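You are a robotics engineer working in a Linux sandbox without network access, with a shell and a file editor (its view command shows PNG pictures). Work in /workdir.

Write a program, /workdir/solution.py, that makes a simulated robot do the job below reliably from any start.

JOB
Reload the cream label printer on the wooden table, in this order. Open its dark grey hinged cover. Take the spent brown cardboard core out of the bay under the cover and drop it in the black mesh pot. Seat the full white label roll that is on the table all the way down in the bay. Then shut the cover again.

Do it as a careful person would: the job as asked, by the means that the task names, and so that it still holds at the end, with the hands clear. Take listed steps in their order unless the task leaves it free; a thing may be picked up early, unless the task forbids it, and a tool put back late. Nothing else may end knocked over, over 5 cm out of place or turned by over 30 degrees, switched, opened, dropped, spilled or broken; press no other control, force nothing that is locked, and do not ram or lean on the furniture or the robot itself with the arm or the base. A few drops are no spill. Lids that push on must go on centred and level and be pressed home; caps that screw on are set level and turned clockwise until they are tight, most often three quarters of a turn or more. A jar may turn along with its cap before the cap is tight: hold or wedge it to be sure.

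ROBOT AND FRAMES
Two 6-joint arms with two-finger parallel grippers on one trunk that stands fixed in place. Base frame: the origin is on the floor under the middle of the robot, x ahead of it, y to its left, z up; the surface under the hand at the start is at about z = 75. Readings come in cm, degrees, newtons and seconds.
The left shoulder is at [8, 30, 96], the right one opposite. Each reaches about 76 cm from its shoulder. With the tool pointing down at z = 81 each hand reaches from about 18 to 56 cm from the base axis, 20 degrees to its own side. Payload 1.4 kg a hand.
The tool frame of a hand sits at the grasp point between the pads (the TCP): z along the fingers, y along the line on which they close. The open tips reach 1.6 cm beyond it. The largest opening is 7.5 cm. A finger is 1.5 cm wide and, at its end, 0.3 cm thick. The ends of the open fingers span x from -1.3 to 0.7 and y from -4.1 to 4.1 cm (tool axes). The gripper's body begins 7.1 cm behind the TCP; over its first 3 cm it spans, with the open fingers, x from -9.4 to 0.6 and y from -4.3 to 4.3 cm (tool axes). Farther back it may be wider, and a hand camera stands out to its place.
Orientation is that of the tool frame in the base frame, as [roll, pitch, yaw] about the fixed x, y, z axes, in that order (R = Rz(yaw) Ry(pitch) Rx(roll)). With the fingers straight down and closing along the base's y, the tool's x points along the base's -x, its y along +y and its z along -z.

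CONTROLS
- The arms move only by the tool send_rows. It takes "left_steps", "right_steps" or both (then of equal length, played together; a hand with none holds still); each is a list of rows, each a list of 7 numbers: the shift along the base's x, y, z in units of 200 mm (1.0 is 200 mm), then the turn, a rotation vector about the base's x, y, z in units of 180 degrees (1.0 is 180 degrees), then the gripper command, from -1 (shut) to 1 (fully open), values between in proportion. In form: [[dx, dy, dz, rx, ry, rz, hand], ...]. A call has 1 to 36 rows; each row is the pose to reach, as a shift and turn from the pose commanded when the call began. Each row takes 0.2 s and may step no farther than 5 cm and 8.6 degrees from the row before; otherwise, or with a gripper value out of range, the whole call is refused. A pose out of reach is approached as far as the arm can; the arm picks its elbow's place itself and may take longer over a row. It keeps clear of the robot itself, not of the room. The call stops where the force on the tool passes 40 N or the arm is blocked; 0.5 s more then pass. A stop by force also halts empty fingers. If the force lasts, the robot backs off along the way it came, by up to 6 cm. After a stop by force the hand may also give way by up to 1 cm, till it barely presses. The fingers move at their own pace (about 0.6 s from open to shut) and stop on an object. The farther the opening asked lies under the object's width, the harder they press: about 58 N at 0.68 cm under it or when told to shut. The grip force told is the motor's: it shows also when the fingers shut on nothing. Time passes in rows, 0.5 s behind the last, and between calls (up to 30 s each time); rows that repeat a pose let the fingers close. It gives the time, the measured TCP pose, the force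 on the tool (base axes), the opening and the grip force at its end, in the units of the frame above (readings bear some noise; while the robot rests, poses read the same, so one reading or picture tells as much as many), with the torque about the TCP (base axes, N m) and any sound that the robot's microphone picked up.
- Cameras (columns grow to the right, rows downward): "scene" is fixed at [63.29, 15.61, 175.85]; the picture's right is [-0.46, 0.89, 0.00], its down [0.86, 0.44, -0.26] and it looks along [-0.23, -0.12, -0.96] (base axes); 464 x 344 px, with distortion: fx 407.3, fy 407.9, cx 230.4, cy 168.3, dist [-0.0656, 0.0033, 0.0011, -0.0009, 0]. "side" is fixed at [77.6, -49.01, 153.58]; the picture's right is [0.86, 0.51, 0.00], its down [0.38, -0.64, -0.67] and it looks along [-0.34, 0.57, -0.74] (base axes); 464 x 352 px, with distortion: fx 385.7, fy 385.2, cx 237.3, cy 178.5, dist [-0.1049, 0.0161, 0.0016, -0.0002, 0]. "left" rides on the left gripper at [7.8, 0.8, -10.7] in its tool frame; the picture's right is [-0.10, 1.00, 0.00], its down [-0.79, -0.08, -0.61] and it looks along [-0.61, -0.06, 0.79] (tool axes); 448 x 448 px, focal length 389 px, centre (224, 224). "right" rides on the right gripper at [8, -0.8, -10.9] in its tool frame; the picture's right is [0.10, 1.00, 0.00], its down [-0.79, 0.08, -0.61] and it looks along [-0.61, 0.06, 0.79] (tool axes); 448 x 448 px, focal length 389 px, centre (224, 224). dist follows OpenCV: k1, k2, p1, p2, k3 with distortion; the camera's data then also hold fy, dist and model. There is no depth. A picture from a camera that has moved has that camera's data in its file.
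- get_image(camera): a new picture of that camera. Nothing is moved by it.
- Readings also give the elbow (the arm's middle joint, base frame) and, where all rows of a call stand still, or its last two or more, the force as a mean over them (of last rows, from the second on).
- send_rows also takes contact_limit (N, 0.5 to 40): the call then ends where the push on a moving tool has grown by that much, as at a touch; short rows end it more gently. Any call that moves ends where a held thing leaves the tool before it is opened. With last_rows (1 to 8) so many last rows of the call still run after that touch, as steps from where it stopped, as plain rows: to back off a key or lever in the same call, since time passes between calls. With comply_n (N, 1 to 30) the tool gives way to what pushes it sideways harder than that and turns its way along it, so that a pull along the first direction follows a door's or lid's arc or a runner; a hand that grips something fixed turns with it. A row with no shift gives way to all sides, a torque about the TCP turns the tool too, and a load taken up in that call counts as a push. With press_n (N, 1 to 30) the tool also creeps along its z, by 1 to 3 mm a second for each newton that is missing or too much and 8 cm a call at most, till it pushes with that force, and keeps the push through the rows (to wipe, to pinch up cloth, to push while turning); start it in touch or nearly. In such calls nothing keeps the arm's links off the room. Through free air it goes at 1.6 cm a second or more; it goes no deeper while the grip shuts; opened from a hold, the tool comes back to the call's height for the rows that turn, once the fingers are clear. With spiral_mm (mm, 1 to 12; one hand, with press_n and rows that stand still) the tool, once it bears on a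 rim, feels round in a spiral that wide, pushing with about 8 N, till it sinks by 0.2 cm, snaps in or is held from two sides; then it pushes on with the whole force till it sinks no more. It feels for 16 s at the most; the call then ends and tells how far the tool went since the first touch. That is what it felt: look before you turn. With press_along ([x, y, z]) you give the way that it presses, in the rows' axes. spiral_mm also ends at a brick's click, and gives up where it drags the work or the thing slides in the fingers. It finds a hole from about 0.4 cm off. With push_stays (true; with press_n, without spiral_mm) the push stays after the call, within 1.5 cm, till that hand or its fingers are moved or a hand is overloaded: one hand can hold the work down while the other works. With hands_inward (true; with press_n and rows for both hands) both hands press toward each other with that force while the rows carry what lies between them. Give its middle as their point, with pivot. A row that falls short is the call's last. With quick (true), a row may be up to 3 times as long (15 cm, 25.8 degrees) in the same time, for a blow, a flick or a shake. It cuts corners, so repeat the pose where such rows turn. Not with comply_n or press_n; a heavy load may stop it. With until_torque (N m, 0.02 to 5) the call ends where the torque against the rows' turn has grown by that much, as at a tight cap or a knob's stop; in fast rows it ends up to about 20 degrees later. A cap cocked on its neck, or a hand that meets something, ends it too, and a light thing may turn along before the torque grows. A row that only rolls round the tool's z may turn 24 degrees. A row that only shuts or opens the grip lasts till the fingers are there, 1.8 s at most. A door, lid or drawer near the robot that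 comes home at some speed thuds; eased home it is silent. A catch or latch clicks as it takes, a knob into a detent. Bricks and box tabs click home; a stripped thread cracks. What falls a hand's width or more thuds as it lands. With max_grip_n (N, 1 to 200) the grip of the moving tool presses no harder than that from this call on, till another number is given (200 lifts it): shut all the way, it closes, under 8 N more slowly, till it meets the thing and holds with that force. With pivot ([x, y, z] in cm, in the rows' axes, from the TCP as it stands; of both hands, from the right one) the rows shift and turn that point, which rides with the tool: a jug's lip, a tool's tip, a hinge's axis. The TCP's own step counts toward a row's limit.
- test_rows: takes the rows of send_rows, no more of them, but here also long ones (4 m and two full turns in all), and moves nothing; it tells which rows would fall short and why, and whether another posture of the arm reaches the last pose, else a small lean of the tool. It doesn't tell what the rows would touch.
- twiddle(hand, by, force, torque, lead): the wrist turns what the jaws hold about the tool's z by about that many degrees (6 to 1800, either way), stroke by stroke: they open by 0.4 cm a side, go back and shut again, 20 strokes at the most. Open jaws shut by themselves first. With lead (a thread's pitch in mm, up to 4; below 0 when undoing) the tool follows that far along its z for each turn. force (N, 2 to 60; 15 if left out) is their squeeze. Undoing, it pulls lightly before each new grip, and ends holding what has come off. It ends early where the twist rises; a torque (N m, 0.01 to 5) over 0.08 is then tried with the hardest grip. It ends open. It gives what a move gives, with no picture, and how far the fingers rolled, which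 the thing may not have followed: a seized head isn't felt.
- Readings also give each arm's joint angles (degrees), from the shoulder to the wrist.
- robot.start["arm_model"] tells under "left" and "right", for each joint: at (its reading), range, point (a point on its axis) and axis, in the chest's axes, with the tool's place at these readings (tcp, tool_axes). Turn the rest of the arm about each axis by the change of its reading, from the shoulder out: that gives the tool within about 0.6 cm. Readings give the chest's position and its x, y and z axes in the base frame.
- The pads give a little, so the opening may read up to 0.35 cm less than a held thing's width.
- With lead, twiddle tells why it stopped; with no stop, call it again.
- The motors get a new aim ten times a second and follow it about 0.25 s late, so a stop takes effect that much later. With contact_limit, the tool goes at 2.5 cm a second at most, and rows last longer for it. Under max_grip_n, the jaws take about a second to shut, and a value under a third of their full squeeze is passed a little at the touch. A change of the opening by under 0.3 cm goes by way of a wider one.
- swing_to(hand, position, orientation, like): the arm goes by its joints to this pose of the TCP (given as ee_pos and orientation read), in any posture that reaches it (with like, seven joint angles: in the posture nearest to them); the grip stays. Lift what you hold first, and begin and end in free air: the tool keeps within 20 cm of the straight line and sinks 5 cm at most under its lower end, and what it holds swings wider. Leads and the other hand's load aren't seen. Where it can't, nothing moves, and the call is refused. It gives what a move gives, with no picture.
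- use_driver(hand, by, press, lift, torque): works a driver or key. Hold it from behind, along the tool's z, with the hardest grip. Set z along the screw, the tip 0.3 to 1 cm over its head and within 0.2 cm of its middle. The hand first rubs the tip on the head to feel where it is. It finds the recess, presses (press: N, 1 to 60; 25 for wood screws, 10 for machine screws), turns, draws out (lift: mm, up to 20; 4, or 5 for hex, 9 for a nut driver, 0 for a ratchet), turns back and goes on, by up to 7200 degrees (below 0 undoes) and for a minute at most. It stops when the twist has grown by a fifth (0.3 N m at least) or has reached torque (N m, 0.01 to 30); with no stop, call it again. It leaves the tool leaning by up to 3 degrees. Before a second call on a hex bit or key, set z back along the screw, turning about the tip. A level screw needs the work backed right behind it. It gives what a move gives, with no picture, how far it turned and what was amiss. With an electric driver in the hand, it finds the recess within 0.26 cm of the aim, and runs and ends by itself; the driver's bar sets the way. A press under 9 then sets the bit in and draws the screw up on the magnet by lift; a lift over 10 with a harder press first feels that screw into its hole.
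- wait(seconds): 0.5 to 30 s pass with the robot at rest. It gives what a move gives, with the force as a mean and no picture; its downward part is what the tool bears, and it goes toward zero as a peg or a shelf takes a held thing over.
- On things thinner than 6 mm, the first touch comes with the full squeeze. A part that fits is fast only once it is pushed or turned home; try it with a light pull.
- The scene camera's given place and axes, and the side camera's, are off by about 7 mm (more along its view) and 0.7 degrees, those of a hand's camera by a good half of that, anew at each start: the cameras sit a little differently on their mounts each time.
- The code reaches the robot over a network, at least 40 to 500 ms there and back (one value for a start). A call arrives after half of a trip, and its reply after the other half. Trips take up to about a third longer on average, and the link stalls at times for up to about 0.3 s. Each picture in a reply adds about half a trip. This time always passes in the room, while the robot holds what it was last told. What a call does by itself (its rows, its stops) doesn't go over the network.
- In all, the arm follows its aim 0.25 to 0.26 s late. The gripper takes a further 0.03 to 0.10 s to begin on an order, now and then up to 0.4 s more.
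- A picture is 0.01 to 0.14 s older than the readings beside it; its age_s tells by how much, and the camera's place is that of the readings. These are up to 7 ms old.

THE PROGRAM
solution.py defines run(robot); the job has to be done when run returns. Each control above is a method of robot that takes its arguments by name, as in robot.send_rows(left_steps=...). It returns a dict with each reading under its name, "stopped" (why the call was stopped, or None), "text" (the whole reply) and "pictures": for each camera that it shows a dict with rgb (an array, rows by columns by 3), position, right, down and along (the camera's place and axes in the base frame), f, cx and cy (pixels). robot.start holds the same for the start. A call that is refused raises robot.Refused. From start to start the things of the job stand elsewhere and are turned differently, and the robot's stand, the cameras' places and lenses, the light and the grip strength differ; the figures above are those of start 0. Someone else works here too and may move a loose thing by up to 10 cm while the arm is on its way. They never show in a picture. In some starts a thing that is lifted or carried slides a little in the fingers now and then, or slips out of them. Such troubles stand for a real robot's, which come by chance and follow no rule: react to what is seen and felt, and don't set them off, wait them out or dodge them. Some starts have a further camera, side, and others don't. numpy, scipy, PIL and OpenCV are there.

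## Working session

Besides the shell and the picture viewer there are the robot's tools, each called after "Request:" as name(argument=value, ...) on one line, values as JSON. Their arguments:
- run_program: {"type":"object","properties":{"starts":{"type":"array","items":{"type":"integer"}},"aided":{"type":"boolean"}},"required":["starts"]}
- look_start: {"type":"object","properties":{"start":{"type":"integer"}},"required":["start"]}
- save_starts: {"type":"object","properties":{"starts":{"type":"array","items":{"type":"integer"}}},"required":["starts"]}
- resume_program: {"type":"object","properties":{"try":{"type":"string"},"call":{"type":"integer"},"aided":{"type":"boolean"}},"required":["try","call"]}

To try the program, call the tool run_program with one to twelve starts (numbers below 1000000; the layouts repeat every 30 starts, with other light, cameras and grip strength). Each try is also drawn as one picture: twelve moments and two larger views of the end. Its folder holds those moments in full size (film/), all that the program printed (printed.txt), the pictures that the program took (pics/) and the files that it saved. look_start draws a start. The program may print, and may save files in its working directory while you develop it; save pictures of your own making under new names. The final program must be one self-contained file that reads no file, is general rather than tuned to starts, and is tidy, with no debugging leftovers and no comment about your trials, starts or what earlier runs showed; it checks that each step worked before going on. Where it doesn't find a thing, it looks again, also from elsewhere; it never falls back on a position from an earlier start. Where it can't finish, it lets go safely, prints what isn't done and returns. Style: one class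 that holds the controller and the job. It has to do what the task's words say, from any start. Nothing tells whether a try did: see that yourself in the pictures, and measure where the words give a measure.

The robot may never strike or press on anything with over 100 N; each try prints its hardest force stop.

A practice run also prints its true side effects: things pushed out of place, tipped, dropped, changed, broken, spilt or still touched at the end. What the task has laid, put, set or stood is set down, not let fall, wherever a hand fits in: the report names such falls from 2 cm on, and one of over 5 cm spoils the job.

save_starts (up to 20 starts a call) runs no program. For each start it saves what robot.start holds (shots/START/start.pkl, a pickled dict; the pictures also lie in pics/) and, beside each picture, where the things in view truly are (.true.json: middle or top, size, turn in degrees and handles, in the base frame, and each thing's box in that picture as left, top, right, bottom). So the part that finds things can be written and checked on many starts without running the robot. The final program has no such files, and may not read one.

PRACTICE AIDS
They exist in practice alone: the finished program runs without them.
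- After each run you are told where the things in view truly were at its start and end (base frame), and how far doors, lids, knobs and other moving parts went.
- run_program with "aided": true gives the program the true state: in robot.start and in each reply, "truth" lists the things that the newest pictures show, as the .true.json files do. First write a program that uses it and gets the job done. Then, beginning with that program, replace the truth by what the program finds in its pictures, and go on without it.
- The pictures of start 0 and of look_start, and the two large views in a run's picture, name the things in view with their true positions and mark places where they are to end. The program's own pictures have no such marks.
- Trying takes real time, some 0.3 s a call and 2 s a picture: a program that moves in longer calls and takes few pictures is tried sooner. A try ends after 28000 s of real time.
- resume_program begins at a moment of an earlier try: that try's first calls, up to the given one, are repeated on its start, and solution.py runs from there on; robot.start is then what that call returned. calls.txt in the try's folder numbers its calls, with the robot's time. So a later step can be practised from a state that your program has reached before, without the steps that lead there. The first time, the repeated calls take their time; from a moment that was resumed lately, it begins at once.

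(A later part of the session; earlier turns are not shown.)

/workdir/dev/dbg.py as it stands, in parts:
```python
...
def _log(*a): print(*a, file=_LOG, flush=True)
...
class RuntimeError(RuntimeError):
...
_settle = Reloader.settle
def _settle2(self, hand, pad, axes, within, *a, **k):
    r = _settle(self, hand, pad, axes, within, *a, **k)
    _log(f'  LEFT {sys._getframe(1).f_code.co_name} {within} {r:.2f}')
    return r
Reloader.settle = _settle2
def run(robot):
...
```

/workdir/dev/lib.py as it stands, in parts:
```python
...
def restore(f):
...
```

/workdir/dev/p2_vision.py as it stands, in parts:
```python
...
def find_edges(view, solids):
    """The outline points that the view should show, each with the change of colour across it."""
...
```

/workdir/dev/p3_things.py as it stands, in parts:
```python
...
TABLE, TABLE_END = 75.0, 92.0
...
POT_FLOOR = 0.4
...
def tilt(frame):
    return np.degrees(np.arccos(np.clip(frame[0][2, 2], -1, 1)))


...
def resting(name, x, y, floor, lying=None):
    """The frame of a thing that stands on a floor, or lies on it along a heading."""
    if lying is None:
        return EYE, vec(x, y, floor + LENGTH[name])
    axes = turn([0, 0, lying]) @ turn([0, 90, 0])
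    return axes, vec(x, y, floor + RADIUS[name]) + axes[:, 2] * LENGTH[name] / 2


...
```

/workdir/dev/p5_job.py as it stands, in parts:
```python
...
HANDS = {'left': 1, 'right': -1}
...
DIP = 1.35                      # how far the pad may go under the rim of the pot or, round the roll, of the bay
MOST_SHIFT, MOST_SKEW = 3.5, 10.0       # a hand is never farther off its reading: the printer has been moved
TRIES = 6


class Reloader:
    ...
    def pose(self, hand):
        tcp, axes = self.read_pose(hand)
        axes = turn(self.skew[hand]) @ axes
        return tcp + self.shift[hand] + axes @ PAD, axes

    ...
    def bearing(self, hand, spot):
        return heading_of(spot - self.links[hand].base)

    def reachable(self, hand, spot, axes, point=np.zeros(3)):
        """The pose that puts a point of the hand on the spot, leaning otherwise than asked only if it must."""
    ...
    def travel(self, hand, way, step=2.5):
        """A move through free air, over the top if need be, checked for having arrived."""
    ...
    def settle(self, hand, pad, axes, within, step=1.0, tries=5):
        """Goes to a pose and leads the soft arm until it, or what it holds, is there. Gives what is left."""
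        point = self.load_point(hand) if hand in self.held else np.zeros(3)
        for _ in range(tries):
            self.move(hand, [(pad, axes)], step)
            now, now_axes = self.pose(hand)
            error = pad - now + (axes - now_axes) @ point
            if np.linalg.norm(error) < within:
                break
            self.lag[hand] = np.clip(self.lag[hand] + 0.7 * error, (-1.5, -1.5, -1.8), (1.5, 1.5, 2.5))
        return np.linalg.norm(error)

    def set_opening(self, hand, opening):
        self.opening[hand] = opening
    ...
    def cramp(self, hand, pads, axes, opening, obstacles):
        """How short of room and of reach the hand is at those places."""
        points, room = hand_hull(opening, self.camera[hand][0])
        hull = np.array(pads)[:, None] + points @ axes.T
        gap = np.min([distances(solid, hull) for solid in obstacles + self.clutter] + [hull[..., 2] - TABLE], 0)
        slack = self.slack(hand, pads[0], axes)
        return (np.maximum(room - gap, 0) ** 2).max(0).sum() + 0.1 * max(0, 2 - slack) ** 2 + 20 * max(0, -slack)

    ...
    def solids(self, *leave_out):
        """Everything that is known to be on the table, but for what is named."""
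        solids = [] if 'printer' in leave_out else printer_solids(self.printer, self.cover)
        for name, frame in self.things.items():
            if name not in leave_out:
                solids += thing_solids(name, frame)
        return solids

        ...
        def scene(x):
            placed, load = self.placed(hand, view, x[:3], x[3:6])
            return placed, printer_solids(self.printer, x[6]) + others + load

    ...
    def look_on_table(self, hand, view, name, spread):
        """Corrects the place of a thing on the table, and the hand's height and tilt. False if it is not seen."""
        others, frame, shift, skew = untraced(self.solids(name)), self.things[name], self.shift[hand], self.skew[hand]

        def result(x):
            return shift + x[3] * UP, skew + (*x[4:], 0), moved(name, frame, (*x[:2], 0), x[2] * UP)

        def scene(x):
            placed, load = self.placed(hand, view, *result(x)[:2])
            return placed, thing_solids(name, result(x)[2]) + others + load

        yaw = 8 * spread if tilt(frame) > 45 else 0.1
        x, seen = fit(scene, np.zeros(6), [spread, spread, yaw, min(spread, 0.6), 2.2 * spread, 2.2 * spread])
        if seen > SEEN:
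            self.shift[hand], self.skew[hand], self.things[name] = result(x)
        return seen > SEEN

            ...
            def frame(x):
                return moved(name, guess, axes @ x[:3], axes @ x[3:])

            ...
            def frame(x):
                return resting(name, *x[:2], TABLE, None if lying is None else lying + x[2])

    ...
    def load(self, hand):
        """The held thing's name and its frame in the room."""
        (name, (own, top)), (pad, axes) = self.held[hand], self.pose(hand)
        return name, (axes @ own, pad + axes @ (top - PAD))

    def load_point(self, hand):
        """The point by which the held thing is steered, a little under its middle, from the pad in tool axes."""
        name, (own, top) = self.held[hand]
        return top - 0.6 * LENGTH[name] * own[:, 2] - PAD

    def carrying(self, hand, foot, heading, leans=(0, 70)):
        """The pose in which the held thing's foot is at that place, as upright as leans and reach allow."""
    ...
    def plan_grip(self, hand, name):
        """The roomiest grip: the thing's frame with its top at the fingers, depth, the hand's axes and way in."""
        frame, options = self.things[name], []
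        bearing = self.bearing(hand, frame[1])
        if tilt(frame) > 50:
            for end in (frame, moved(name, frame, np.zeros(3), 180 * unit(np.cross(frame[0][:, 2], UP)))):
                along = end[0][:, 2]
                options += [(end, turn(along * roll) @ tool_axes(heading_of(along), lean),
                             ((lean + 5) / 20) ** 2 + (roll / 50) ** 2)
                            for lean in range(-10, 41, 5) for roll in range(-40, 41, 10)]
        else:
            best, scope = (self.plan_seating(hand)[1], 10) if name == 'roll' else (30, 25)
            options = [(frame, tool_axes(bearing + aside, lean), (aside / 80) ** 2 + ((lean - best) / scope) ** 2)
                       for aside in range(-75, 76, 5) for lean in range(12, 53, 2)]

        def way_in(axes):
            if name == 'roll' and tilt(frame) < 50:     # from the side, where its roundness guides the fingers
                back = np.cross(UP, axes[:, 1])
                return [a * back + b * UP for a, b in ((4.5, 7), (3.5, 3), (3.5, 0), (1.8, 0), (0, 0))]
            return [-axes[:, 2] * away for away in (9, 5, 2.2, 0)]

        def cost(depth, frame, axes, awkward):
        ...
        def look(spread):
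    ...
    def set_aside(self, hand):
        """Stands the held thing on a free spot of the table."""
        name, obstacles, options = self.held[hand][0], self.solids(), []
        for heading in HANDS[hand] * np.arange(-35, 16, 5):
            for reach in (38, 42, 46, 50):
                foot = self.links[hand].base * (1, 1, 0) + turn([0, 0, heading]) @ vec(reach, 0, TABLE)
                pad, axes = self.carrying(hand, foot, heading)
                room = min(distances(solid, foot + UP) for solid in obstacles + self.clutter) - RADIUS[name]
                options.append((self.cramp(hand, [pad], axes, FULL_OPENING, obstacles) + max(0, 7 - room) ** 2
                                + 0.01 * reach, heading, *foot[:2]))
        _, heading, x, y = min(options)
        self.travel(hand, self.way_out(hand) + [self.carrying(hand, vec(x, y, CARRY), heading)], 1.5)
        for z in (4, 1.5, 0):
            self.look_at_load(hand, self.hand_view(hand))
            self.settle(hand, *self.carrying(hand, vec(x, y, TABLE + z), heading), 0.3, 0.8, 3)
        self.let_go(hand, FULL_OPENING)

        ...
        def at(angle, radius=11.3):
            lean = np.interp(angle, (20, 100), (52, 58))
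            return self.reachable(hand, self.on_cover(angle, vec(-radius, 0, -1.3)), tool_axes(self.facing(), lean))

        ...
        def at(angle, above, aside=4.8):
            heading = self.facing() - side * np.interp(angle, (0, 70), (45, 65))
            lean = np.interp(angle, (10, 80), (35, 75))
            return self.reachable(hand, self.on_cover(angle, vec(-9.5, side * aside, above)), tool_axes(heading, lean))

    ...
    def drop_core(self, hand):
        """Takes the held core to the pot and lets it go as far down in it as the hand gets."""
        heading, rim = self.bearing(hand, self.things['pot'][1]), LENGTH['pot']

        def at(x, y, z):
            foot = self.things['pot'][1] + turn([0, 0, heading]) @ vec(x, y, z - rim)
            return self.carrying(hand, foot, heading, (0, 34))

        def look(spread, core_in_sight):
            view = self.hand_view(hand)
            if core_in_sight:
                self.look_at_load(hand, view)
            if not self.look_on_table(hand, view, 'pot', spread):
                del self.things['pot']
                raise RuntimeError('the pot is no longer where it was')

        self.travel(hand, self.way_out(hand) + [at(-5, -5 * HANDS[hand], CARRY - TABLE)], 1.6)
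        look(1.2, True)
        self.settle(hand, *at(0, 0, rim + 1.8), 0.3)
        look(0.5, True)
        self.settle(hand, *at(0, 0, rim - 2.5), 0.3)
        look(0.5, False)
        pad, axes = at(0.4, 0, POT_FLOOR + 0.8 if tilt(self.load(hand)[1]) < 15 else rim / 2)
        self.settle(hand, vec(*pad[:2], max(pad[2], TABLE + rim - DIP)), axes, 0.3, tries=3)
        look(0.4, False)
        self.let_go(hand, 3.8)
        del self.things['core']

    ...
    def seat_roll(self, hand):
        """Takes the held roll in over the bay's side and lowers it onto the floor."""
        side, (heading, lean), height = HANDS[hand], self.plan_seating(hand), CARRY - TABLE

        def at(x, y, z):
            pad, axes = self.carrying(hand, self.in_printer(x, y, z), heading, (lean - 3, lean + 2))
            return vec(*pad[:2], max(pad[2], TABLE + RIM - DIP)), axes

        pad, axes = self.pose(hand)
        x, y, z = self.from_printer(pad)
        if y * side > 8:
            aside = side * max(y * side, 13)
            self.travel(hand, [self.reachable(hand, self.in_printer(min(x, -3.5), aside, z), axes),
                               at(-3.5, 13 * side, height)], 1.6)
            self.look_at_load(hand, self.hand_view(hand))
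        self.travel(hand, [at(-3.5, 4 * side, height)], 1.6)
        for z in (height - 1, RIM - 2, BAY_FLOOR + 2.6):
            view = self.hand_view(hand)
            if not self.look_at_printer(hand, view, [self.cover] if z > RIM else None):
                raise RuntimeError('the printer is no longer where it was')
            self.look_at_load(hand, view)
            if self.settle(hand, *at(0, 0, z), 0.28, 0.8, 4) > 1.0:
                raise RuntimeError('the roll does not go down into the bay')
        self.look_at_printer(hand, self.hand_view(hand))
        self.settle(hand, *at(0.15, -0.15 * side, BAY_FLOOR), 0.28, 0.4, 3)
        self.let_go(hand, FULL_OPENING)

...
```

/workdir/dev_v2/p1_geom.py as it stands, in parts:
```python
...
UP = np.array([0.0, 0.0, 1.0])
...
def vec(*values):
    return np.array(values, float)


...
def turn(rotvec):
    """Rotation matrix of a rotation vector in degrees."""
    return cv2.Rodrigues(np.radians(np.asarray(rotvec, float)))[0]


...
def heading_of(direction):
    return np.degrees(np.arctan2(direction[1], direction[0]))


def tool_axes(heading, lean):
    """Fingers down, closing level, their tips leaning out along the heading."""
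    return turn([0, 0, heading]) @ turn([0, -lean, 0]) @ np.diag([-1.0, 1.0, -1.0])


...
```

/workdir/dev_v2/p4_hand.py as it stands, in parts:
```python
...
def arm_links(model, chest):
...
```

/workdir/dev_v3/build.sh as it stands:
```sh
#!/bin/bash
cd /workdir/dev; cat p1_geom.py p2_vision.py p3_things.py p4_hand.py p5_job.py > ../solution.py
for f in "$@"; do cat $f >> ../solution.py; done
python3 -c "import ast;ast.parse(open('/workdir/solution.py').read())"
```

```bash
cd /workdir/dev; cp -r /workdir/dev /workdir/dev_v4; python3 - <<'E'
s=open('p5_job.py').read()
def rep(a,b):
    global s
    assert s.count(a)==1,(s.count(a),a)
    s=s.replace(a,b)
rep('''        """Goes to a pose and leads the soft arm until it, or what it holds, is there. Gives what is left."""
        point = self.load_point(hand) if hand in self.held else np.zeros(3)
        for _ in range(tries):
''','''        """Goes to a pose and leads the soft arm until it, or what it holds, is there."""
        point = self.load_point(hand) if hand in self.held else np.zeros(3)
        for k in range(tries):
''')
rep('''                break
            self.lag[hand] = np.clip(self.lag[hand] + 0.7 * error, (-1.5, -1.5, -1.8), (1.5, 1.5, 2.5))
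        return np.linalg.norm(error)
''','''                return
            if k and np.linalg.norm(error) > HELD_UP:
                raise RuntimeError(f'something holds up the {hand} hand at {now.round()}')
            self.lag[hand] = np.clip(self.lag[hand] + 0.7 * error, (-1.5, -1.5, -1.8), (1.5, 1.5, 2.5))
''')
rep('''TRIES = 6
''','''HELD_UP = 1.15                  # a hand that stays this far short of where it is led has met something
TRIES = 6
''')
rep('''            if self.settle(hand, *at(0, 0, z), 0.28, 0.8, 4) > 1.0:
                raise RuntimeError('the roll does not go down into the bay')
''','''            self.settle(hand, *at(0, 0, z), 0.28, 0.8, 4)
''')
rep('''        """Corrects the place of a thing on the table, and the hand's height and tilt. False if it is not seen."""
''','''        """Corrects the place of a thing on the table, and the hand's height and tilt. False if the view shows it gone."""
''')
rep('''        yaw = 8 * spread if tilt(frame) > 45 else 0.1
''','''        if len(find_edges(*scene(np.zeros(6))).owner) < 18:
            return True
        yaw = 8 * spread if tilt(frame) > 45 else 0.1
''')
rep('''                options += [(end, turn(along * roll) @ tool_axes(heading_of(along), lean),
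                             ((lean + 5) / 20) ** 2 + (roll / 50) ** 2)
                            for lean in range(-10, 41, 5) for roll in range(-40, 41, 10)]
''','''                options += [(end, turn(along * roll) @ tool_axes(heading_of(along) + aside, lean),
                             ((lean + 5) / 20) ** 2 + (roll / 50) ** 2)
                            for lean in range(-10, 41, 5) for roll in range(-40, 41, 10)
                            for aside in ((-20, -10, 0, 10, 20) if name == 'core' else (0,))]
''')
rep('''            if name == 'roll' and tilt(frame) < 50:     # from the side, where its roundness guides the fingers
                back = np.cross(UP, axes[:, 1])
                return [a * back + b * UP for a, b in ((4.5, 7), (3.5, 3), (3.5, 0), (1.8, 0), (0, 0))]
            return [-axes[:, 2] * away for away in (9, 5, 2.2, 0)]
''','''            if name == 'roll' and not lying:        # from the side, where its roundness guides the fingers
                back = np.cross(UP, axes[:, 1])
                return [a * back + b * UP for a, b in ((4.5, 7), (3.5, 3), (3.5, 0), (1.8, 0), (0, 0))]
            return [-axes[:, 2] * away for away in (9, 5, 2.2, 0.3 * lying)]
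''')
rep('''        bearing = self.bearing(hand, frame[1])
        if tilt(frame) > 50:
''','''        bearing, lying = self.bearing(hand, frame[1]), tilt(frame) > 50
        if lying:
''')
rep("np.arange(-35, 16, 5)","np.arange(-35, 1, 5)")
rep('''        def at(x, y, z):
            foot = self.things['pot'][1] + turn([0, 0, heading]) @ vec(x, y, z - rim)
            return self.carrying(hand, foot, heading, (0, 34))
''','''        def at(x, y, z, lean=34, dip=DIP):
            foot = self.things['pot'][1] + turn([0, 0, heading]) @ vec(x, y, z - rim)
            pad, axes = self.carrying(hand, foot, heading, (0, lean))
            return vec(*pad[:2], max(pad[2], TABLE + rim - dip)), axes
''')
rep('''        self.settle(hand, *at(0, 0, rim - 2.5), 0.3)
        look(0.5, False)
        pad, axes = at(0.4, 0, POT_FLOOR + 0.8 if tilt(self.load(hand)[1]) < 15 else rim / 2)
        self.settle(hand, vec(*pad[:2], max(pad[2], TABLE + rim - DIP)), axes, 0.3, tries=3)
        look(0.4, False)
''','''        if tilt(self.load(hand)[1]) > 35:       # it goes in only from a hand that lies back, above the rim
            self.travel(hand, [at(0, 0, rim + 1.8, 85)], 1.6)
            self.settle(hand, *at(0, 0, rim + 1.8, 85), 0.3)
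            self.settle(hand, *at(0, 0, rim / 2, 85, -2), 0.3, tries=3)
        else:
            self.settle(hand, *at(0, 0, rim - 2.5), 0.3)
            look(0.5, False)
            self.settle(hand, *at(0.4, 0, POT_FLOOR + 0.8 if tilt(self.load(hand)[1]) < 15 else rim / 2), 0.3, tries=3)
            look(0.4, False)
''')
open('p5_job.py','w').write(s)
d=open('dbg.py').read()
d=d.replace('''    r = _settle(self, hand, pad, axes, within, *a, **k)
    _log(f'  LEFT {sys._getframe(1).f_code.co_name} {within} {r:.2f}')
    return r
''','''    _settle(self, hand, pad, axes, within, *a, **k)
    point = self.load_point(hand) if hand in self.held else np.zeros(3); now, na = self.pose(hand)
    _log(f'  LEFT {sys._getframe(1).f_code.co_name} {within} {np.linalg.norm(pad - now + (axes - na) @ point):.2f}')
''')
open('dbg.py','w').write(d)
E
cat > t28.py <<'E'
exec(open('lib.py').read())
st=load('/workdir/shots/126/start.pkl')
j,cam,d=restore('/workdir/runs/021_start126/s080_scene.pkl')
j.links={h:arm_links(st['arm_model'][h],np.array(st['chest position'])) for h in HANDS}
for x,y,h in [(51.5,-8.9,25),(51.5,-8,0),(51.5,-10,90),(50,-10,130),(58,-12,60),(48,-26,20),(40,-28,100),(56,-25,-20),(37,-5,10)]:
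    j.things['core']=resting('core',x,y,TABLE,h)
    t=time.time(); f,depth,axes,wi=j.plan_grip('right','core')
    pads=f[1]-depth*f[0][:,2]+np.array(wi[::-1]+[2*UP,10*UP])
    own=axes.T@f[0]; up=np.degrees(np.arctan2(-own[0,2],-own[2,2]))
    print(x,y,h,'rpy',Rotation.from_matrix(axes).as_euler('xyz',degrees=True),'upright %.0f'%up,'askew %.2f'%(axes[:,1]@f[0][:,2]),'cramp %.2f'%j.cramp('right',pads,axes,4.8,j.solids('core')),'%.1fs'%(time.time()-t))
for px,py in [(36,-11),(36,-35),(45,-20),(58,-11),(58,-35),(40,-28)]:
    top=vec(px,py,TABLE+9.8); hd=j.bearing('right',top)
    out=[]
    for z in (2,8):
        p,a=j.reachable('right',top+z*UP+turn([0,0,hd])@vec(2,0,0),tool_axes(hd,85)); out.append(np.degrees(np.arccos(-a[2,2])).round())
    print(px,py,out)
E
python3 t28.py
```

```text
51.5 -8.9 25 rpy [ 161.09    7.48 -178.73] upright 105 askew 0.34 cramp 5.80 1.6s
51.5 -8 0 rpy [151.84  -5.44 160.11] upright 95 askew 0.34 cramp 2.47 1.7s
51.5 -10 90 rpy [-169.85   -9.85   88.25] upright 80 askew 0.00 cramp 0.82 1.8s
50 -10 130 rpy [180.   0. 110.] upright 90 askew 0.34 cramp 1.17 1.8s
58 -12 60 rpy [-180.   30. -120.] upright 120 askew -0.00 cramp 0.18 1.7s
48 -26 20 rpy [-180.    0. -160.] upright 90 askew -0.00 cramp 0.00 1.7s
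40 -28 100 rpy [180.  -5. 100.] upright 85 askew -0.00 cramp 0.00 1.8s
56 -25 -20 rpy [169.85   9.85 158.25] upright 100 askew -0.00 cramp 0.38 2.2s
37 -5 10 rpy [-180.   25. -150.] upright 115 askew -0.34 cramp 0.54 2.0s
36 -11 [np.float64(64.0), np.float64(71.0)]
36 -35 [np.float64(112.0), np.float64(60.0)]
45 -20 [np.float64(85.0), np.float64(84.0)]
58 -11 [np.float64(85.0), np.float64(85.0)]
58 -35 [np.float64(85.0), np.float64(85.0)]
40 -28 [np.float64(108.0), np.float64(66.0)]
```

```bash
cd /workdir/dev; python3 - <<'E'
s=open('p5_job.py').read()
def rep(a,b):
    global s
    assert s.count(a)==1,(s.count(a),a)
    s=s.replace(a,b)
rep('''            self.travel(hand, [at(0, 0, rim + 1.8, 85)], 1.6)
''','''            heading += min(sorted(range(-70, 71, 10), key=abs), key=lambda aside: round(self.cramp(
                hand, [self.things['pot'][1] + 2 * UP], tool_axes(heading + aside, 85), 3.8, self.solids('pot')), 1))
            self.travel(hand, [at(0, 0, rim + 1.8, 85)], 1.6)
''')
open('p5_job.py','w').write(s)
E
cat >> t28.py <<'E'
print()
for px,py in [(36,-11),(36,-35),(45,-20),(58,-11),(58,-35),(40,-28)]:
    top=vec(px,py,TABLE+9.8); hd=j.bearing('right',top); j.things={}
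    c=lambda aside: round(j.cramp('right',[top+2*UP],tool_axes(hd+aside,85),3.8,j.solids('pot')),1)
    a=min(sorted(range(-70,71,10),key=abs),key=c); print(px,py,a,c(a))
E
python3 t28.py | tail -6
python3 - <<'E'
import json,glob
for s in range(120,150):
    t=json.load(open(glob.glob(f'/workdir/shots/{s}/pics/*scene.true.json')[0]))
    t=t if isinstance(t,list) else t.get('things',t)
    d={x['name']:x.get('centre') or x.get('middle') for x in t}
    print(s,[ (k.split()[-1],[round(c) for c in v[:2]]) for k,v in d.items() if k in('label printer','pen pot','label roll') and v])
E
```

```text
36 -11 50 0.1
36 -35 50 24.0
45 -20 -30 0.0
58 -11 0 0.0
58 -35 0 0.0
40 -28 50 0.3
120 [('pot', [42, -27]), ('roll', [58, 29]), ('printer', [45, 3])]
121 [('pot', [58, -12]), ('roll', [41, 37]), ('printer', [45, 8])]
122 [('pot', [44, -12]), ('roll', [57, 24]), ('printer', [45, 3])]
123 [('pot', [53, -23]), ('roll', [40, 23]), ('printer', [45, 3])]
124 [('pot', [45, -16]), ('roll', [39, 29]), ('printer', [40, 3])]
125 [('pot', [50, -29]), ('roll', [46, 18]), ('printer', [50, 3])]
126 [('pot', [43, -17]), ('roll', [41, 26]), ('printer', [45, 3])]
127 [('pot', [55, -17]), ('roll', [60, 20]), ('printer', [50, 3])]
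128 [('pot', [51, -21]), ('roll', [47, 14]), ('printer', [45, -2])]
129 [('pot', [45, -31]), ('roll', [47, 18]), ('printer', [40, 3])]
130 [('pot', [53, -17]), ('roll', [63, 18]), ('printer', [50, -2])]
131 [('pot', [43, -35]), ('roll', [46, 13]), ('printer', [45, -2])]
132 [('pot', [52, -26]), ('roll', [53, 14]), ('printer', [45, -2])]
133 [('pot', [36, -15]), ('roll', [40, 29]), ('printer', [40, 8])]
134 [('pot', [48, -24]), ('roll', [49, 18]), ('printer', [40, -2])]
135 [('pot', [44, -12]), ('roll', [50, 27]), ('printer', [40, 8])]
136 [('pot', [44, -32]), ('roll', [51, 26]), ('printer', [40, 3])]
137 [('pot', [49, -23]), ('roll', [42, 27]), ('printer', [45, 8])]
138 [('pot', [47, -14]), ('roll', [62, 25]), ('printer', [50, 3])]
139 [('pot', [52, -24]), ('roll', [49, 19]), ('printer', [45, -2])]
140 [('pot', [50, -30]), ('roll', [51, 19]), ('printer', [45, 3])]
141 [('pot', [51, -20]), ('roll', [50, 13]), ('printer', [40, -2])]
142 [('pot', [55, -19]), ('roll', [54, 22]), ('printer', [50, -2])]
143 [('pot', [58, -18]), ('roll', [47, 19]), ('printer', [50, 3])]
144 [('pot', [47, -24]), ('roll', [39, 30]), ('printer', [40, 8])]
145 [('pot', [45, -11]), ('roll', [43, 18]), ('printer', [45, 3])]
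146 [('pot', [43, -12]), ('roll', [55, 29]), ('printer', [45, 8])]
147 [('pot', [56, -18]), ('roll', [47, 30]), ('printer', [45, 8])]
148 [('pot', [54, -28]), ('roll', [43, 14]), ('printer', [45, -2])]
149 [('pot', [48, -29]), ('roll', [45, 16]), ('printer', [50, -2])]
```

```bash
cd /workdir/dev; python3 mkfault.py 126=slip_core_drop_core:0.7+slip_roll_lift:1.0,0,55 123=slip_core_drop_core:0.9,0,30+slip_roll_lift:1.0,0,50 131=slip_core_drop_core:0.8,0,25+slip_roll_seat_roll:0.5,0,50 122=late_pot:-3,2+slip_roll_lift:1.0,0,-35 140=slip_core_drop_core:0.75,0,-20+slip_roll_seat_roll:0.3,0,45 144=slip_core_drop_core:0.5+slip_roll_seat_roll:0.6,0,55 && ./build.sh dbg.py fault.py
```

```text
(no output)
```

Request:
run_program(starts=[126,123,131,122,140,144])

```text
start 126: the program ran to its end; ended at 393 s after 223 calls; force stops 0; side effects: none; picture: runs/022_start126/film.png
truly, at the start (base frame, cm): label printer lid middle [53.1, 3.0, 85.9], turned to -0.0 degrees (shut 0.0, open 105.0); pen pot middle [43.4, -16.8, 79.9], turned 127.0 degrees; label roll middle [41.2, 25.5, 79.0], turned 158.0 degrees; packing tape roll middle [49.9, 41.1, 81.0], turned -89.0 degrees; print button middle [43.4, 7.2, 85.6], slid to -0.0 (shut 0.0, open 0.3); printer power switch middle [43.4, -1.4, 85.6], turned to 12.0 degrees (shut -12.0, open 12.0); label printer middle [45.2, 3.0, 80.2], turned -90.0 degrees; label printer cord middle [68.3, -9.9, 78.5]; flat adapter box lid middle [83.7, 31.6, 79.8], turned to -0.0 degrees (shut 0.0, open 170.0)
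truly, at the end (base frame, cm): label printer lid middle [53.1, 3.0, 85.9], turned to -0.0 degrees (shut 0.0, open 105.0); spent label core middle [43.1, -17.0, 79.4], turned 26.0 degrees; pen pot middle [43.4, -16.8, 79.9], turned 127.0 degrees; label roll middle [52.1, 4.2, 81.0], turned 107.0 degrees; printer roll bay top [53.3, 3.0, 77.0], turned -90.0 degrees; packing tape roll middle [49.9, 41.1, 81.0], turned -89.0 degrees; free end of the full spare tape roll middle [32.4, 84.0, 98.4], turned to 0.0 degrees (shut -10.0, open 178.0)
truly, parts that move: label printer lid turns from 0 (shut) to 105 (open) degrees: -0 at the start, -0 to 103.6 on the way, -0 at the end; print button slides from 0 (shut) to 3 (open) mm: -0 at the start, -0 to -0 on the way, -0 at the end; printer power switch turns from -12 (shut) to 12 (open) degrees: 12 at the start, 12 to 12 on the way, 12 at the end; flat adapter box lid turns from 0 (shut) to 170 (open) degrees: -0 at the start, -0 to -0 on the way, -0 at the end; free end of the full spare tape roll turns from -10 (shut) to 178 (open) degrees: 0 at the start, 0 to 0 on the way, 0 at the end; gashed adapter box lid turns from 0 (shut) to 170 (open) degrees: -0 at the start, -0 to -0 on the way, -0 at the end; long box lid turns from 0 (shut) to 170 (open) degrees: -0 at the start, -0 to -0 on the way, -0 at the end
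FAULT slip_core_drop_core:0.7 at call 54
c56 ['drop_core', 'travel'] None ['heard: thud']
c58 trouble: the core has slipped out of the fingers
FAULT slip_roll_lift:1.0,0,55 at call 126
c129 ['lift', 'travel'] None ['heard: thud']
c131 trouble: the roll has slipped out of the fingers
c163 trouble: something holds up the left hand at [47. 23. 85.]
c185 trouble: something holds up the left hand at [55.  2. 86.]
The core is in the pot, the roll is seated and the cover is shut.

start 123: the program ran to its end; ended at 426 s after 220 calls; force stops 0; side effects: none; picture: runs/022_start123/film.png
truly, at the start (base frame, cm): label printer lid middle [53.1, 3.0, 85.9], turned to -0.0 degrees (shut 0.0, open 105.0); pen pot middle [53.3, -22.6, 79.9], turned 20.0 degrees; label roll middle [40.5, 23.1, 79.0], turned -159.0 degrees; packing tape roll middle [49.9, 41.1, 81.0], turned -89.0 degrees; print button middle [43.4, 7.2, 85.6], slid to -0.0 (shut 0.0, open 0.3); printer power switch middle [43.4, -1.4, 85.6], turned to 12.0 degrees (shut -12.0, open 12.0); label printer middle [45.2, 3.0, 80.2], turned -90.0 degrees; label printer cord middle [68.3, -9.9, 78.5]; flat adapter box lid middle [83.7, 31.6, 79.8], turned to -0.0 degrees (shut 0.0, open 170.0)
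truly, at the end (base frame, cm): label printer lid middle [53.1, 3.0, 85.9], turned to -0.0 degrees (shut 0.0, open 105.0); spent label core middle [53.2, -23.0, 79.4], turned -105.0 degrees; pen pot middle [53.3, -22.6, 79.9], turned 20.0 degrees; label roll middle [52.9, 3.9, 81.0], turned 148.0 degrees; packing tape roll middle [49.9, 41.1, 81.0], turned -89.0 degrees; free end of the full spare tape roll middle [32.4, 84.0, 98.4], turned to 0.0 degrees (shut -10.0, open 178.0)
truly, parts that move: label printer lid turns from 0 (shut) to 105 (open) degrees: -0 at the start, -0 to 105 on the way, -0 at the end; print button slides from 0 (shut) to 3 (open) mm: -0 at the start, -0 to -0 on the way, -0 at the end; printer power switch turns from -12 (shut) to 12 (open) degrees: 12 at the start, 12 to 12 on the way, 12 at the end; flat adapter box lid turns from 0 (shut) to 170 (open) degrees: -0 at the start, -0 to -0 on the way, -0 at the end; free end of the full spare tape roll turns from -10 (shut) to 178 (open) degrees: 0 at the start, 0 to 0 on the way, 0 at the end; gashed adapter box lid turns from 0 (shut) to 170 (open) degrees: -0 at the start, -0 to -0 on the way, -0 at the end; long box lid turns from 0 (shut) to 170 (open) degrees: -0 at the start, -0 to -0 on the way, -0 at the end
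FAULT slip_core_drop_core:0.9,0,30 at call 55
c58 ['drop_core', 'travel'] None ['heard: thud']
c60 trouble: the core has slipped out of the fingers
FAULT slip_roll_lift:1.0,0,50 at call 133
c136 ['lift', 'travel'] None ['heard: thud']
c138 trouble: the roll has slipped out of the fingers
c177 trouble: something holds up the left hand at [49. 23. 83.]
The core is in the pot, the roll is seated and the cover is shut.

start 131: the program ran to its end; ended at 390 s after 205 calls; force stops 0; side effects: none; picture: runs/022_start131/film.png
truly, at the start (base frame, cm): label printer lid middle [53.1, -2.0, 85.9], turned to -0.0 degrees (shut 0.0, open 105.0); pen pot middle [43.4, -35.2, 79.9], turned 166.0 degrees; label roll middle [45.9, 13.1, 79.0], turned 51.0 degrees; packing tape roll middle [49.9, 36.1, 81.0], turned -89.0 degrees; free end of the packing tape roll middle [49.8, 42.0, 79.1], turned to 0.0 degrees (shut -10.0, open 178.0); printer power switch middle [43.4, -6.4, 85.6], turned to 12.0 degrees (shut -12.0, open 12.0); print button middle [43.4, 2.2, 85.6], slid to -0.0 (shut 0.0, open 0.3); label printer middle [45.2, -2.0, 80.2], turned -90.0 degrees; label printer cord middle [68.3, -14.9, 78.5]; small flat box lid middle [76.3, 53.1, 78.4], turned to -0.0 degrees (shut 0.0, open 170.0)
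truly, at the end (base frame, cm): label printer lid middle [53.1, -1.9, 85.9], turned to -0.0 degrees (shut 0.0, open 105.0); spent label core middle [43.0, -34.5, 79.6], turned -166.0 degrees; pen pot middle [43.4, -35.2, 79.9], turned 166.0 degrees; label roll middle [53.2, -2.0, 81.0], turned -5.0 degrees; free end of the full spare tape roll middle [32.4, 79.0, 98.4], turned to 0.0 degrees (shut -10.0, open 178.0); packing tape roll middle [49.9, 36.1, 81.0], turned -89.0 degrees; full spare tape roll middle [31.0, 85.0, 98.4], turned -90.0 degrees; twelve volt two amp adapter box middle [10.0, 86.0, 98.4], turned -87.0 degrees; twelve volt two amp adapter box lid middle [10.0, 86.4, 100.8], turned to -0.0 degrees (shut 0.0, open 170.0)
truly, parts that move: label printer lid turns from 0 (shut) to 105 (open) degrees: -0 at the start, -0 to 104.3 on the way, -0 at the end; free end of the packing tape roll turns from -10 (shut) to 178 (open) degrees: 0 at the start, 0 to 0 on the way, 0 at the end; printer power switch turns from -12 (shut) to 12 (open) degrees: 12 at the start, 12 to 12 on the way, 12 at the end; print button slides from 0 (shut) to 3 (open) mm: -0 at the start, -0 to -0 on the way, -0 at the end; small flat box lid turns from 0 (shut) to 170 (open) degrees: -0 at the start, -0 to -0 on the way, -0 at the end; free end of the full spare tape roll turns from -10 (shut) to 178 (open) degrees: 0 at the start, 0 to 0 on the way, 0 at the end; twelve volt two amp adapter box lid turns from 0 (shut) to 170 (open) degrees: -0 at the start, -0 to -0 on the way, -0 at the end; gashed adapter box lid turns from 0 (shut) to 170 (open) degrees: -0 at the start, -0 to -0 on the way, -0 at the end
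FAULT slip_core_drop_core:0.8,0,25 at call 56
c59 ['drop_core', 'travel'] None ['heard: thud']
c61 trouble: the core has slipped out of the fingers
FAULT slip_roll_seat_roll:0.5,0,50 at call 136
c139 ['seat_roll', 'travel'] None ['heard: thud']
c141 trouble: the roll has slipped out of the fingers
The core is in the pot, the roll is seated and the cover is shut.

start 122: the program ran to its end; ended at 276 s after 171 calls; force stops 0; side effects: none; picture: runs/022_start122/film.png
truly, at the start (base frame, cm): label printer lid middle [53.1, 3.0, 85.9], turned to -0.0 degrees (shut 0.0, open 105.0); pen pot middle [44.3, -11.7, 79.9], turned 15.0 degrees; label roll middle [57.4, 24.1, 79.0], turned 8.0 degrees; packing tape roll middle [49.9, 41.1, 81.0], turned -89.0 degrees; print button middle [43.4, 7.2, 85.6], slid to -0.0 (shut 0.0, open 0.3); printer power switch middle [43.4, -1.4, 85.6], turned to 12.0 degrees (shut -12.0, open 12.0); label printer middle [45.2, 3.0, 80.2], turned -90.0 degrees; label printer cord middle [68.3, -9.9, 78.5]; flat adapter box lid middle [83.7, 31.6, 79.8], turned to -0.0 degrees (shut 0.0, open 170.0)
truly, at the end (base frame, cm): label printer lid middle [53.1, 3.0, 85.9], turned to -0.0 degrees (shut 0.0, open 105.0); spent label core middle [44.8, -11.2, 79.4], turned -102.0 degrees; pen pot middle [44.6, -11.3, 79.9], turned 11.0 degrees; label roll middle [53.3, 2.8, 81.0], turned -50.0 degrees; printer roll bay top [53.2, 3.0, 77.0], turned -90.0 degrees; packing tape roll middle [49.9, 41.1, 81.0], turned -89.0 degrees
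truly, parts that move: label printer lid turns from 0 (shut) to 105 (open) degrees: -0 at the start, -0 to 101.6 on the way, -0 at the end; print button slides from 0 (shut) to 3 (open) mm: -0 at the start, -0 to -0 on the way, -0 at the end; printer power switch turns from -12 (shut) to 12 (open) degrees: 12 at the start, 12 to 12 on the way, 12 at the end; flat adapter box lid turns from 0 (shut) to 170 (open) degrees: -0 at the start, -0 to -0 on the way, -0 at the end; gashed adapter box lid turns from 0 (shut) to 170 (open) degrees: -0 at the start, -0 to -0 on the way, -0 at the end; long box lid turns from 0 (shut) to 170 (open) degrees: -0 at the start, -0 to -0 on the way, -0 at the end
FAULT late_pot:-3,2 at call 52
c58 trouble: something holds up the right hand at [43. -8. 90.]
FAULT slip_roll_lift:1.0,0,-35 at call 103
c106 ['lift', 'travel'] None ['heard: thud']
c108 trouble: the roll has slipped out of the fingers
The core is in the pot, the roll is seated and the cover is shut.

start 140: the program ran to its end; ended at 357 s after 199 calls; force stops 0; side effects: none; picture: runs/022_start140/film.png
truly, at the start (base frame, cm): label printer lid middle [53.1, 3.0, 85.9], turned to -0.0 degrees (shut 0.0, open 105.0); pen pot middle [49.7, -30.0, 79.9], turned -160.0 degrees; label roll middle [50.7, 18.8, 79.0], turned 180.0 degrees; packing tape roll middle [49.9, 41.1, 81.0], turned -89.0 degrees; print button middle [43.4, 7.2, 85.6], slid to -0.0 (shut 0.0, open 0.3); printer power switch middle [43.4, -1.4, 85.6], turned to 12.0 degrees (shut -12.0, open 12.0); label printer middle [45.2, 3.0, 80.2], turned -90.0 degrees; label printer cord middle [68.3, -9.9, 78.5]; flat adapter box lid middle [83.7, 31.6, 79.8], turned to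 -0.0 degrees (shut 0.0, open 170.0)
truly, at the end (base frame, cm): label printer lid middle [53.1, 3.0, 85.9], turned to -0.0 degrees (shut 0.0, open 105.0); spent label core middle [48.7, -30.1, 79.4], turned -57.0 degrees; pen pot middle [49.7, -30.0, 79.9], turned -160.0 degrees; label roll middle [53.2, 3.2, 81.0], turned 131.0 degrees; packing tape roll middle [49.9, 41.1, 81.0], turned -89.0 degrees; free end of the full spare tape roll middle [32.4, 84.0, 98.4], turned to 0.0 degrees (shut -10.0, open 178.0); full spare tape roll middle [31.0, 90.0, 98.4], turned -90.0 degrees
truly, parts that move: label printer lid turns from 0 (shut) to 105 (open) degrees: -0 at the start, -0 to 103 on the way, -0 at the end; print button slides from 0 (shut) to 3 (open) mm: -0 at the start, -0 to -0 on the way, -0 at the end; printer power switch turns from -12 (shut) to 12 (open) degrees: 12 at the start, 12 to 12 on the way, 12 at the end; flat adapter box lid turns from 0 (shut) to 170 (open) degrees: -0 at the start, -0 to -0 on the way, -0 at the end; free end of the full spare tape roll turns from -10 (shut) to 178 (open) degrees: 0 at the start, 0 to 0 on the way, 0 at the end; gashed adapter box lid turns from 0 (shut) to 170 (open) degrees: -0 at the start, -0 to -0 on the way, -0 at the end; long box lid turns from 0 (shut) to 170 (open) degrees: -0 at the start, -0 to -0 on the way, -0 at the end
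FAULT slip_core_drop_core:0.75,0,-20 at call 57
c60 ['drop_core', 'travel'] None ['heard: thud']
c62 trouble: the core has slipped out of the fingers
FAULT slip_roll_seat_roll:0.3,0,45 at call 131
c134 ['seat_roll', 'travel'] None ['heard: thud']
c136 trouble: the roll has slipped out of the fingers
The core is in the pot, the roll is seated and the cover is shut.

start 144: the program ran to its end; ended at 569 s after 291 calls; force stops 0; side effects: none; picture: runs/022_start144/film.png
truly, at the start (base frame, cm): label printer lid middle [48.1, 8.0, 85.9], turned to -0.0 degrees (shut 0.0, open 105.0); pen pot middle [46.7, -23.7, 79.9], turned -150.0 degrees; label roll middle [38.9, 30.0, 79.0], turned -22.0 degrees; packing tape roll middle [44.9, 46.1, 81.0], turned -89.0 degrees; print button middle [38.4, 12.2, 85.6], slid to -0.0 (shut 0.0, open 0.3); label printer middle [40.2, 8.0, 80.2], turned -90.0 degrees; printer power switch middle [38.4, 3.6, 85.6], turned to 12.0 degrees (shut -12.0, open 12.0); label printer cord middle [63.3, -4.9, 78.5]; gashed adapter box lid middle [78.6, 24.9, 79.8], turned to -0.0 degrees (shut 0.0, open 170.0); flat adapter box lid middle [78.7, 36.6, 79.8], turned to -0.0 degrees (shut 0.0, open 170.0); gashed adapter box middle [78.6, 24.5, 77.4], turned -92.0 degrees; flat adapter box middle [78.7, 36.2, 77.4], turned -92.0 degrees; long box lid middle [79.6, 50.4, 82.9], turned to -0.0 degrees (shut 0.0, open 170.0)
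truly, at the end (base frame, cm): label printer lid middle [56.5, 8.0, 92.3], turned to 105.0 degrees (shut 0.0, open 105.0); spent label core middle [46.5, -23.6, 79.4], turned -151.0 degrees; pen pot middle [46.7, -23.7, 79.9], turned -150.0 degrees; label roll middle [48.1, 26.0, 79.0], turned 20.0 degrees; printer roll bay top [48.3, 8.0, 77.0], turned -90.0 degrees; packing tape roll middle [44.9, 46.1, 81.0], turned -89.0 degrees; print button middle [38.4, 12.2, 85.6], slid to -0.0 (shut 0.0, open 0.3)
truly, parts that move: label printer lid turns from 0 (shut) to 105 (open) degrees: -0 at the start, -0 to 105 on the way, 105 at the end; print button slides from 0 (shut) to 3 (open) mm: -0 at the start, -0 to -0 on the way, -0 at the end; printer power switch turns from -12 (shut) to 12 (open) degrees: 12 at the start, 12 to 12 on the way, 12 at the end; gashed adapter box lid turns from 0 (shut) to 170 (open) degrees: -0 at the start, -0 to -0 on the way, -0 at the end; flat adapter box lid turns from 0 (shut) to 170 (open) degrees: -0 at the start, -0 to -0 on the way, -0 at the end; long box lid turns from 0 (shut) to 170 (open) degrees: -0 at the start, -0 to -0 on the way, -0 at the end
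FAULT slip_core_drop_core:0.5 at call 54
c56 ['drop_core', 'travel'] None ['heard: thud']
c58 trouble: the core has slipped out of the fingers
FAULT slip_roll_seat_roll:0.6,0,55 at call 133
c136 ['seat_roll', 'travel'] None ['heard: thud']
c138 trouble: the roll has slipped out of the fingers
c173 trouble: something holds up the left hand at [48. 26. 85.]
c191 trouble: something holds up the left hand at [48.  6. 88.]
c201 trouble: something holds up the left hand at [48. 26. 85.]
c219 trouble: something holds up the left hand at [48.  6. 88.]
c229 trouble: something holds up the left hand at [48. 26. 85.]
c237 trouble: something holds up the left hand at [48. 26. 85.]
c251 trouble: something holds up the left hand at [48. 26. 85.]
c265 trouble: something holds up the left hand at [48. 26. 85.]
Stopped: something holds up the left hand at [48. 26. 85.]. Not done: seating the roll, shutting the cover.
```

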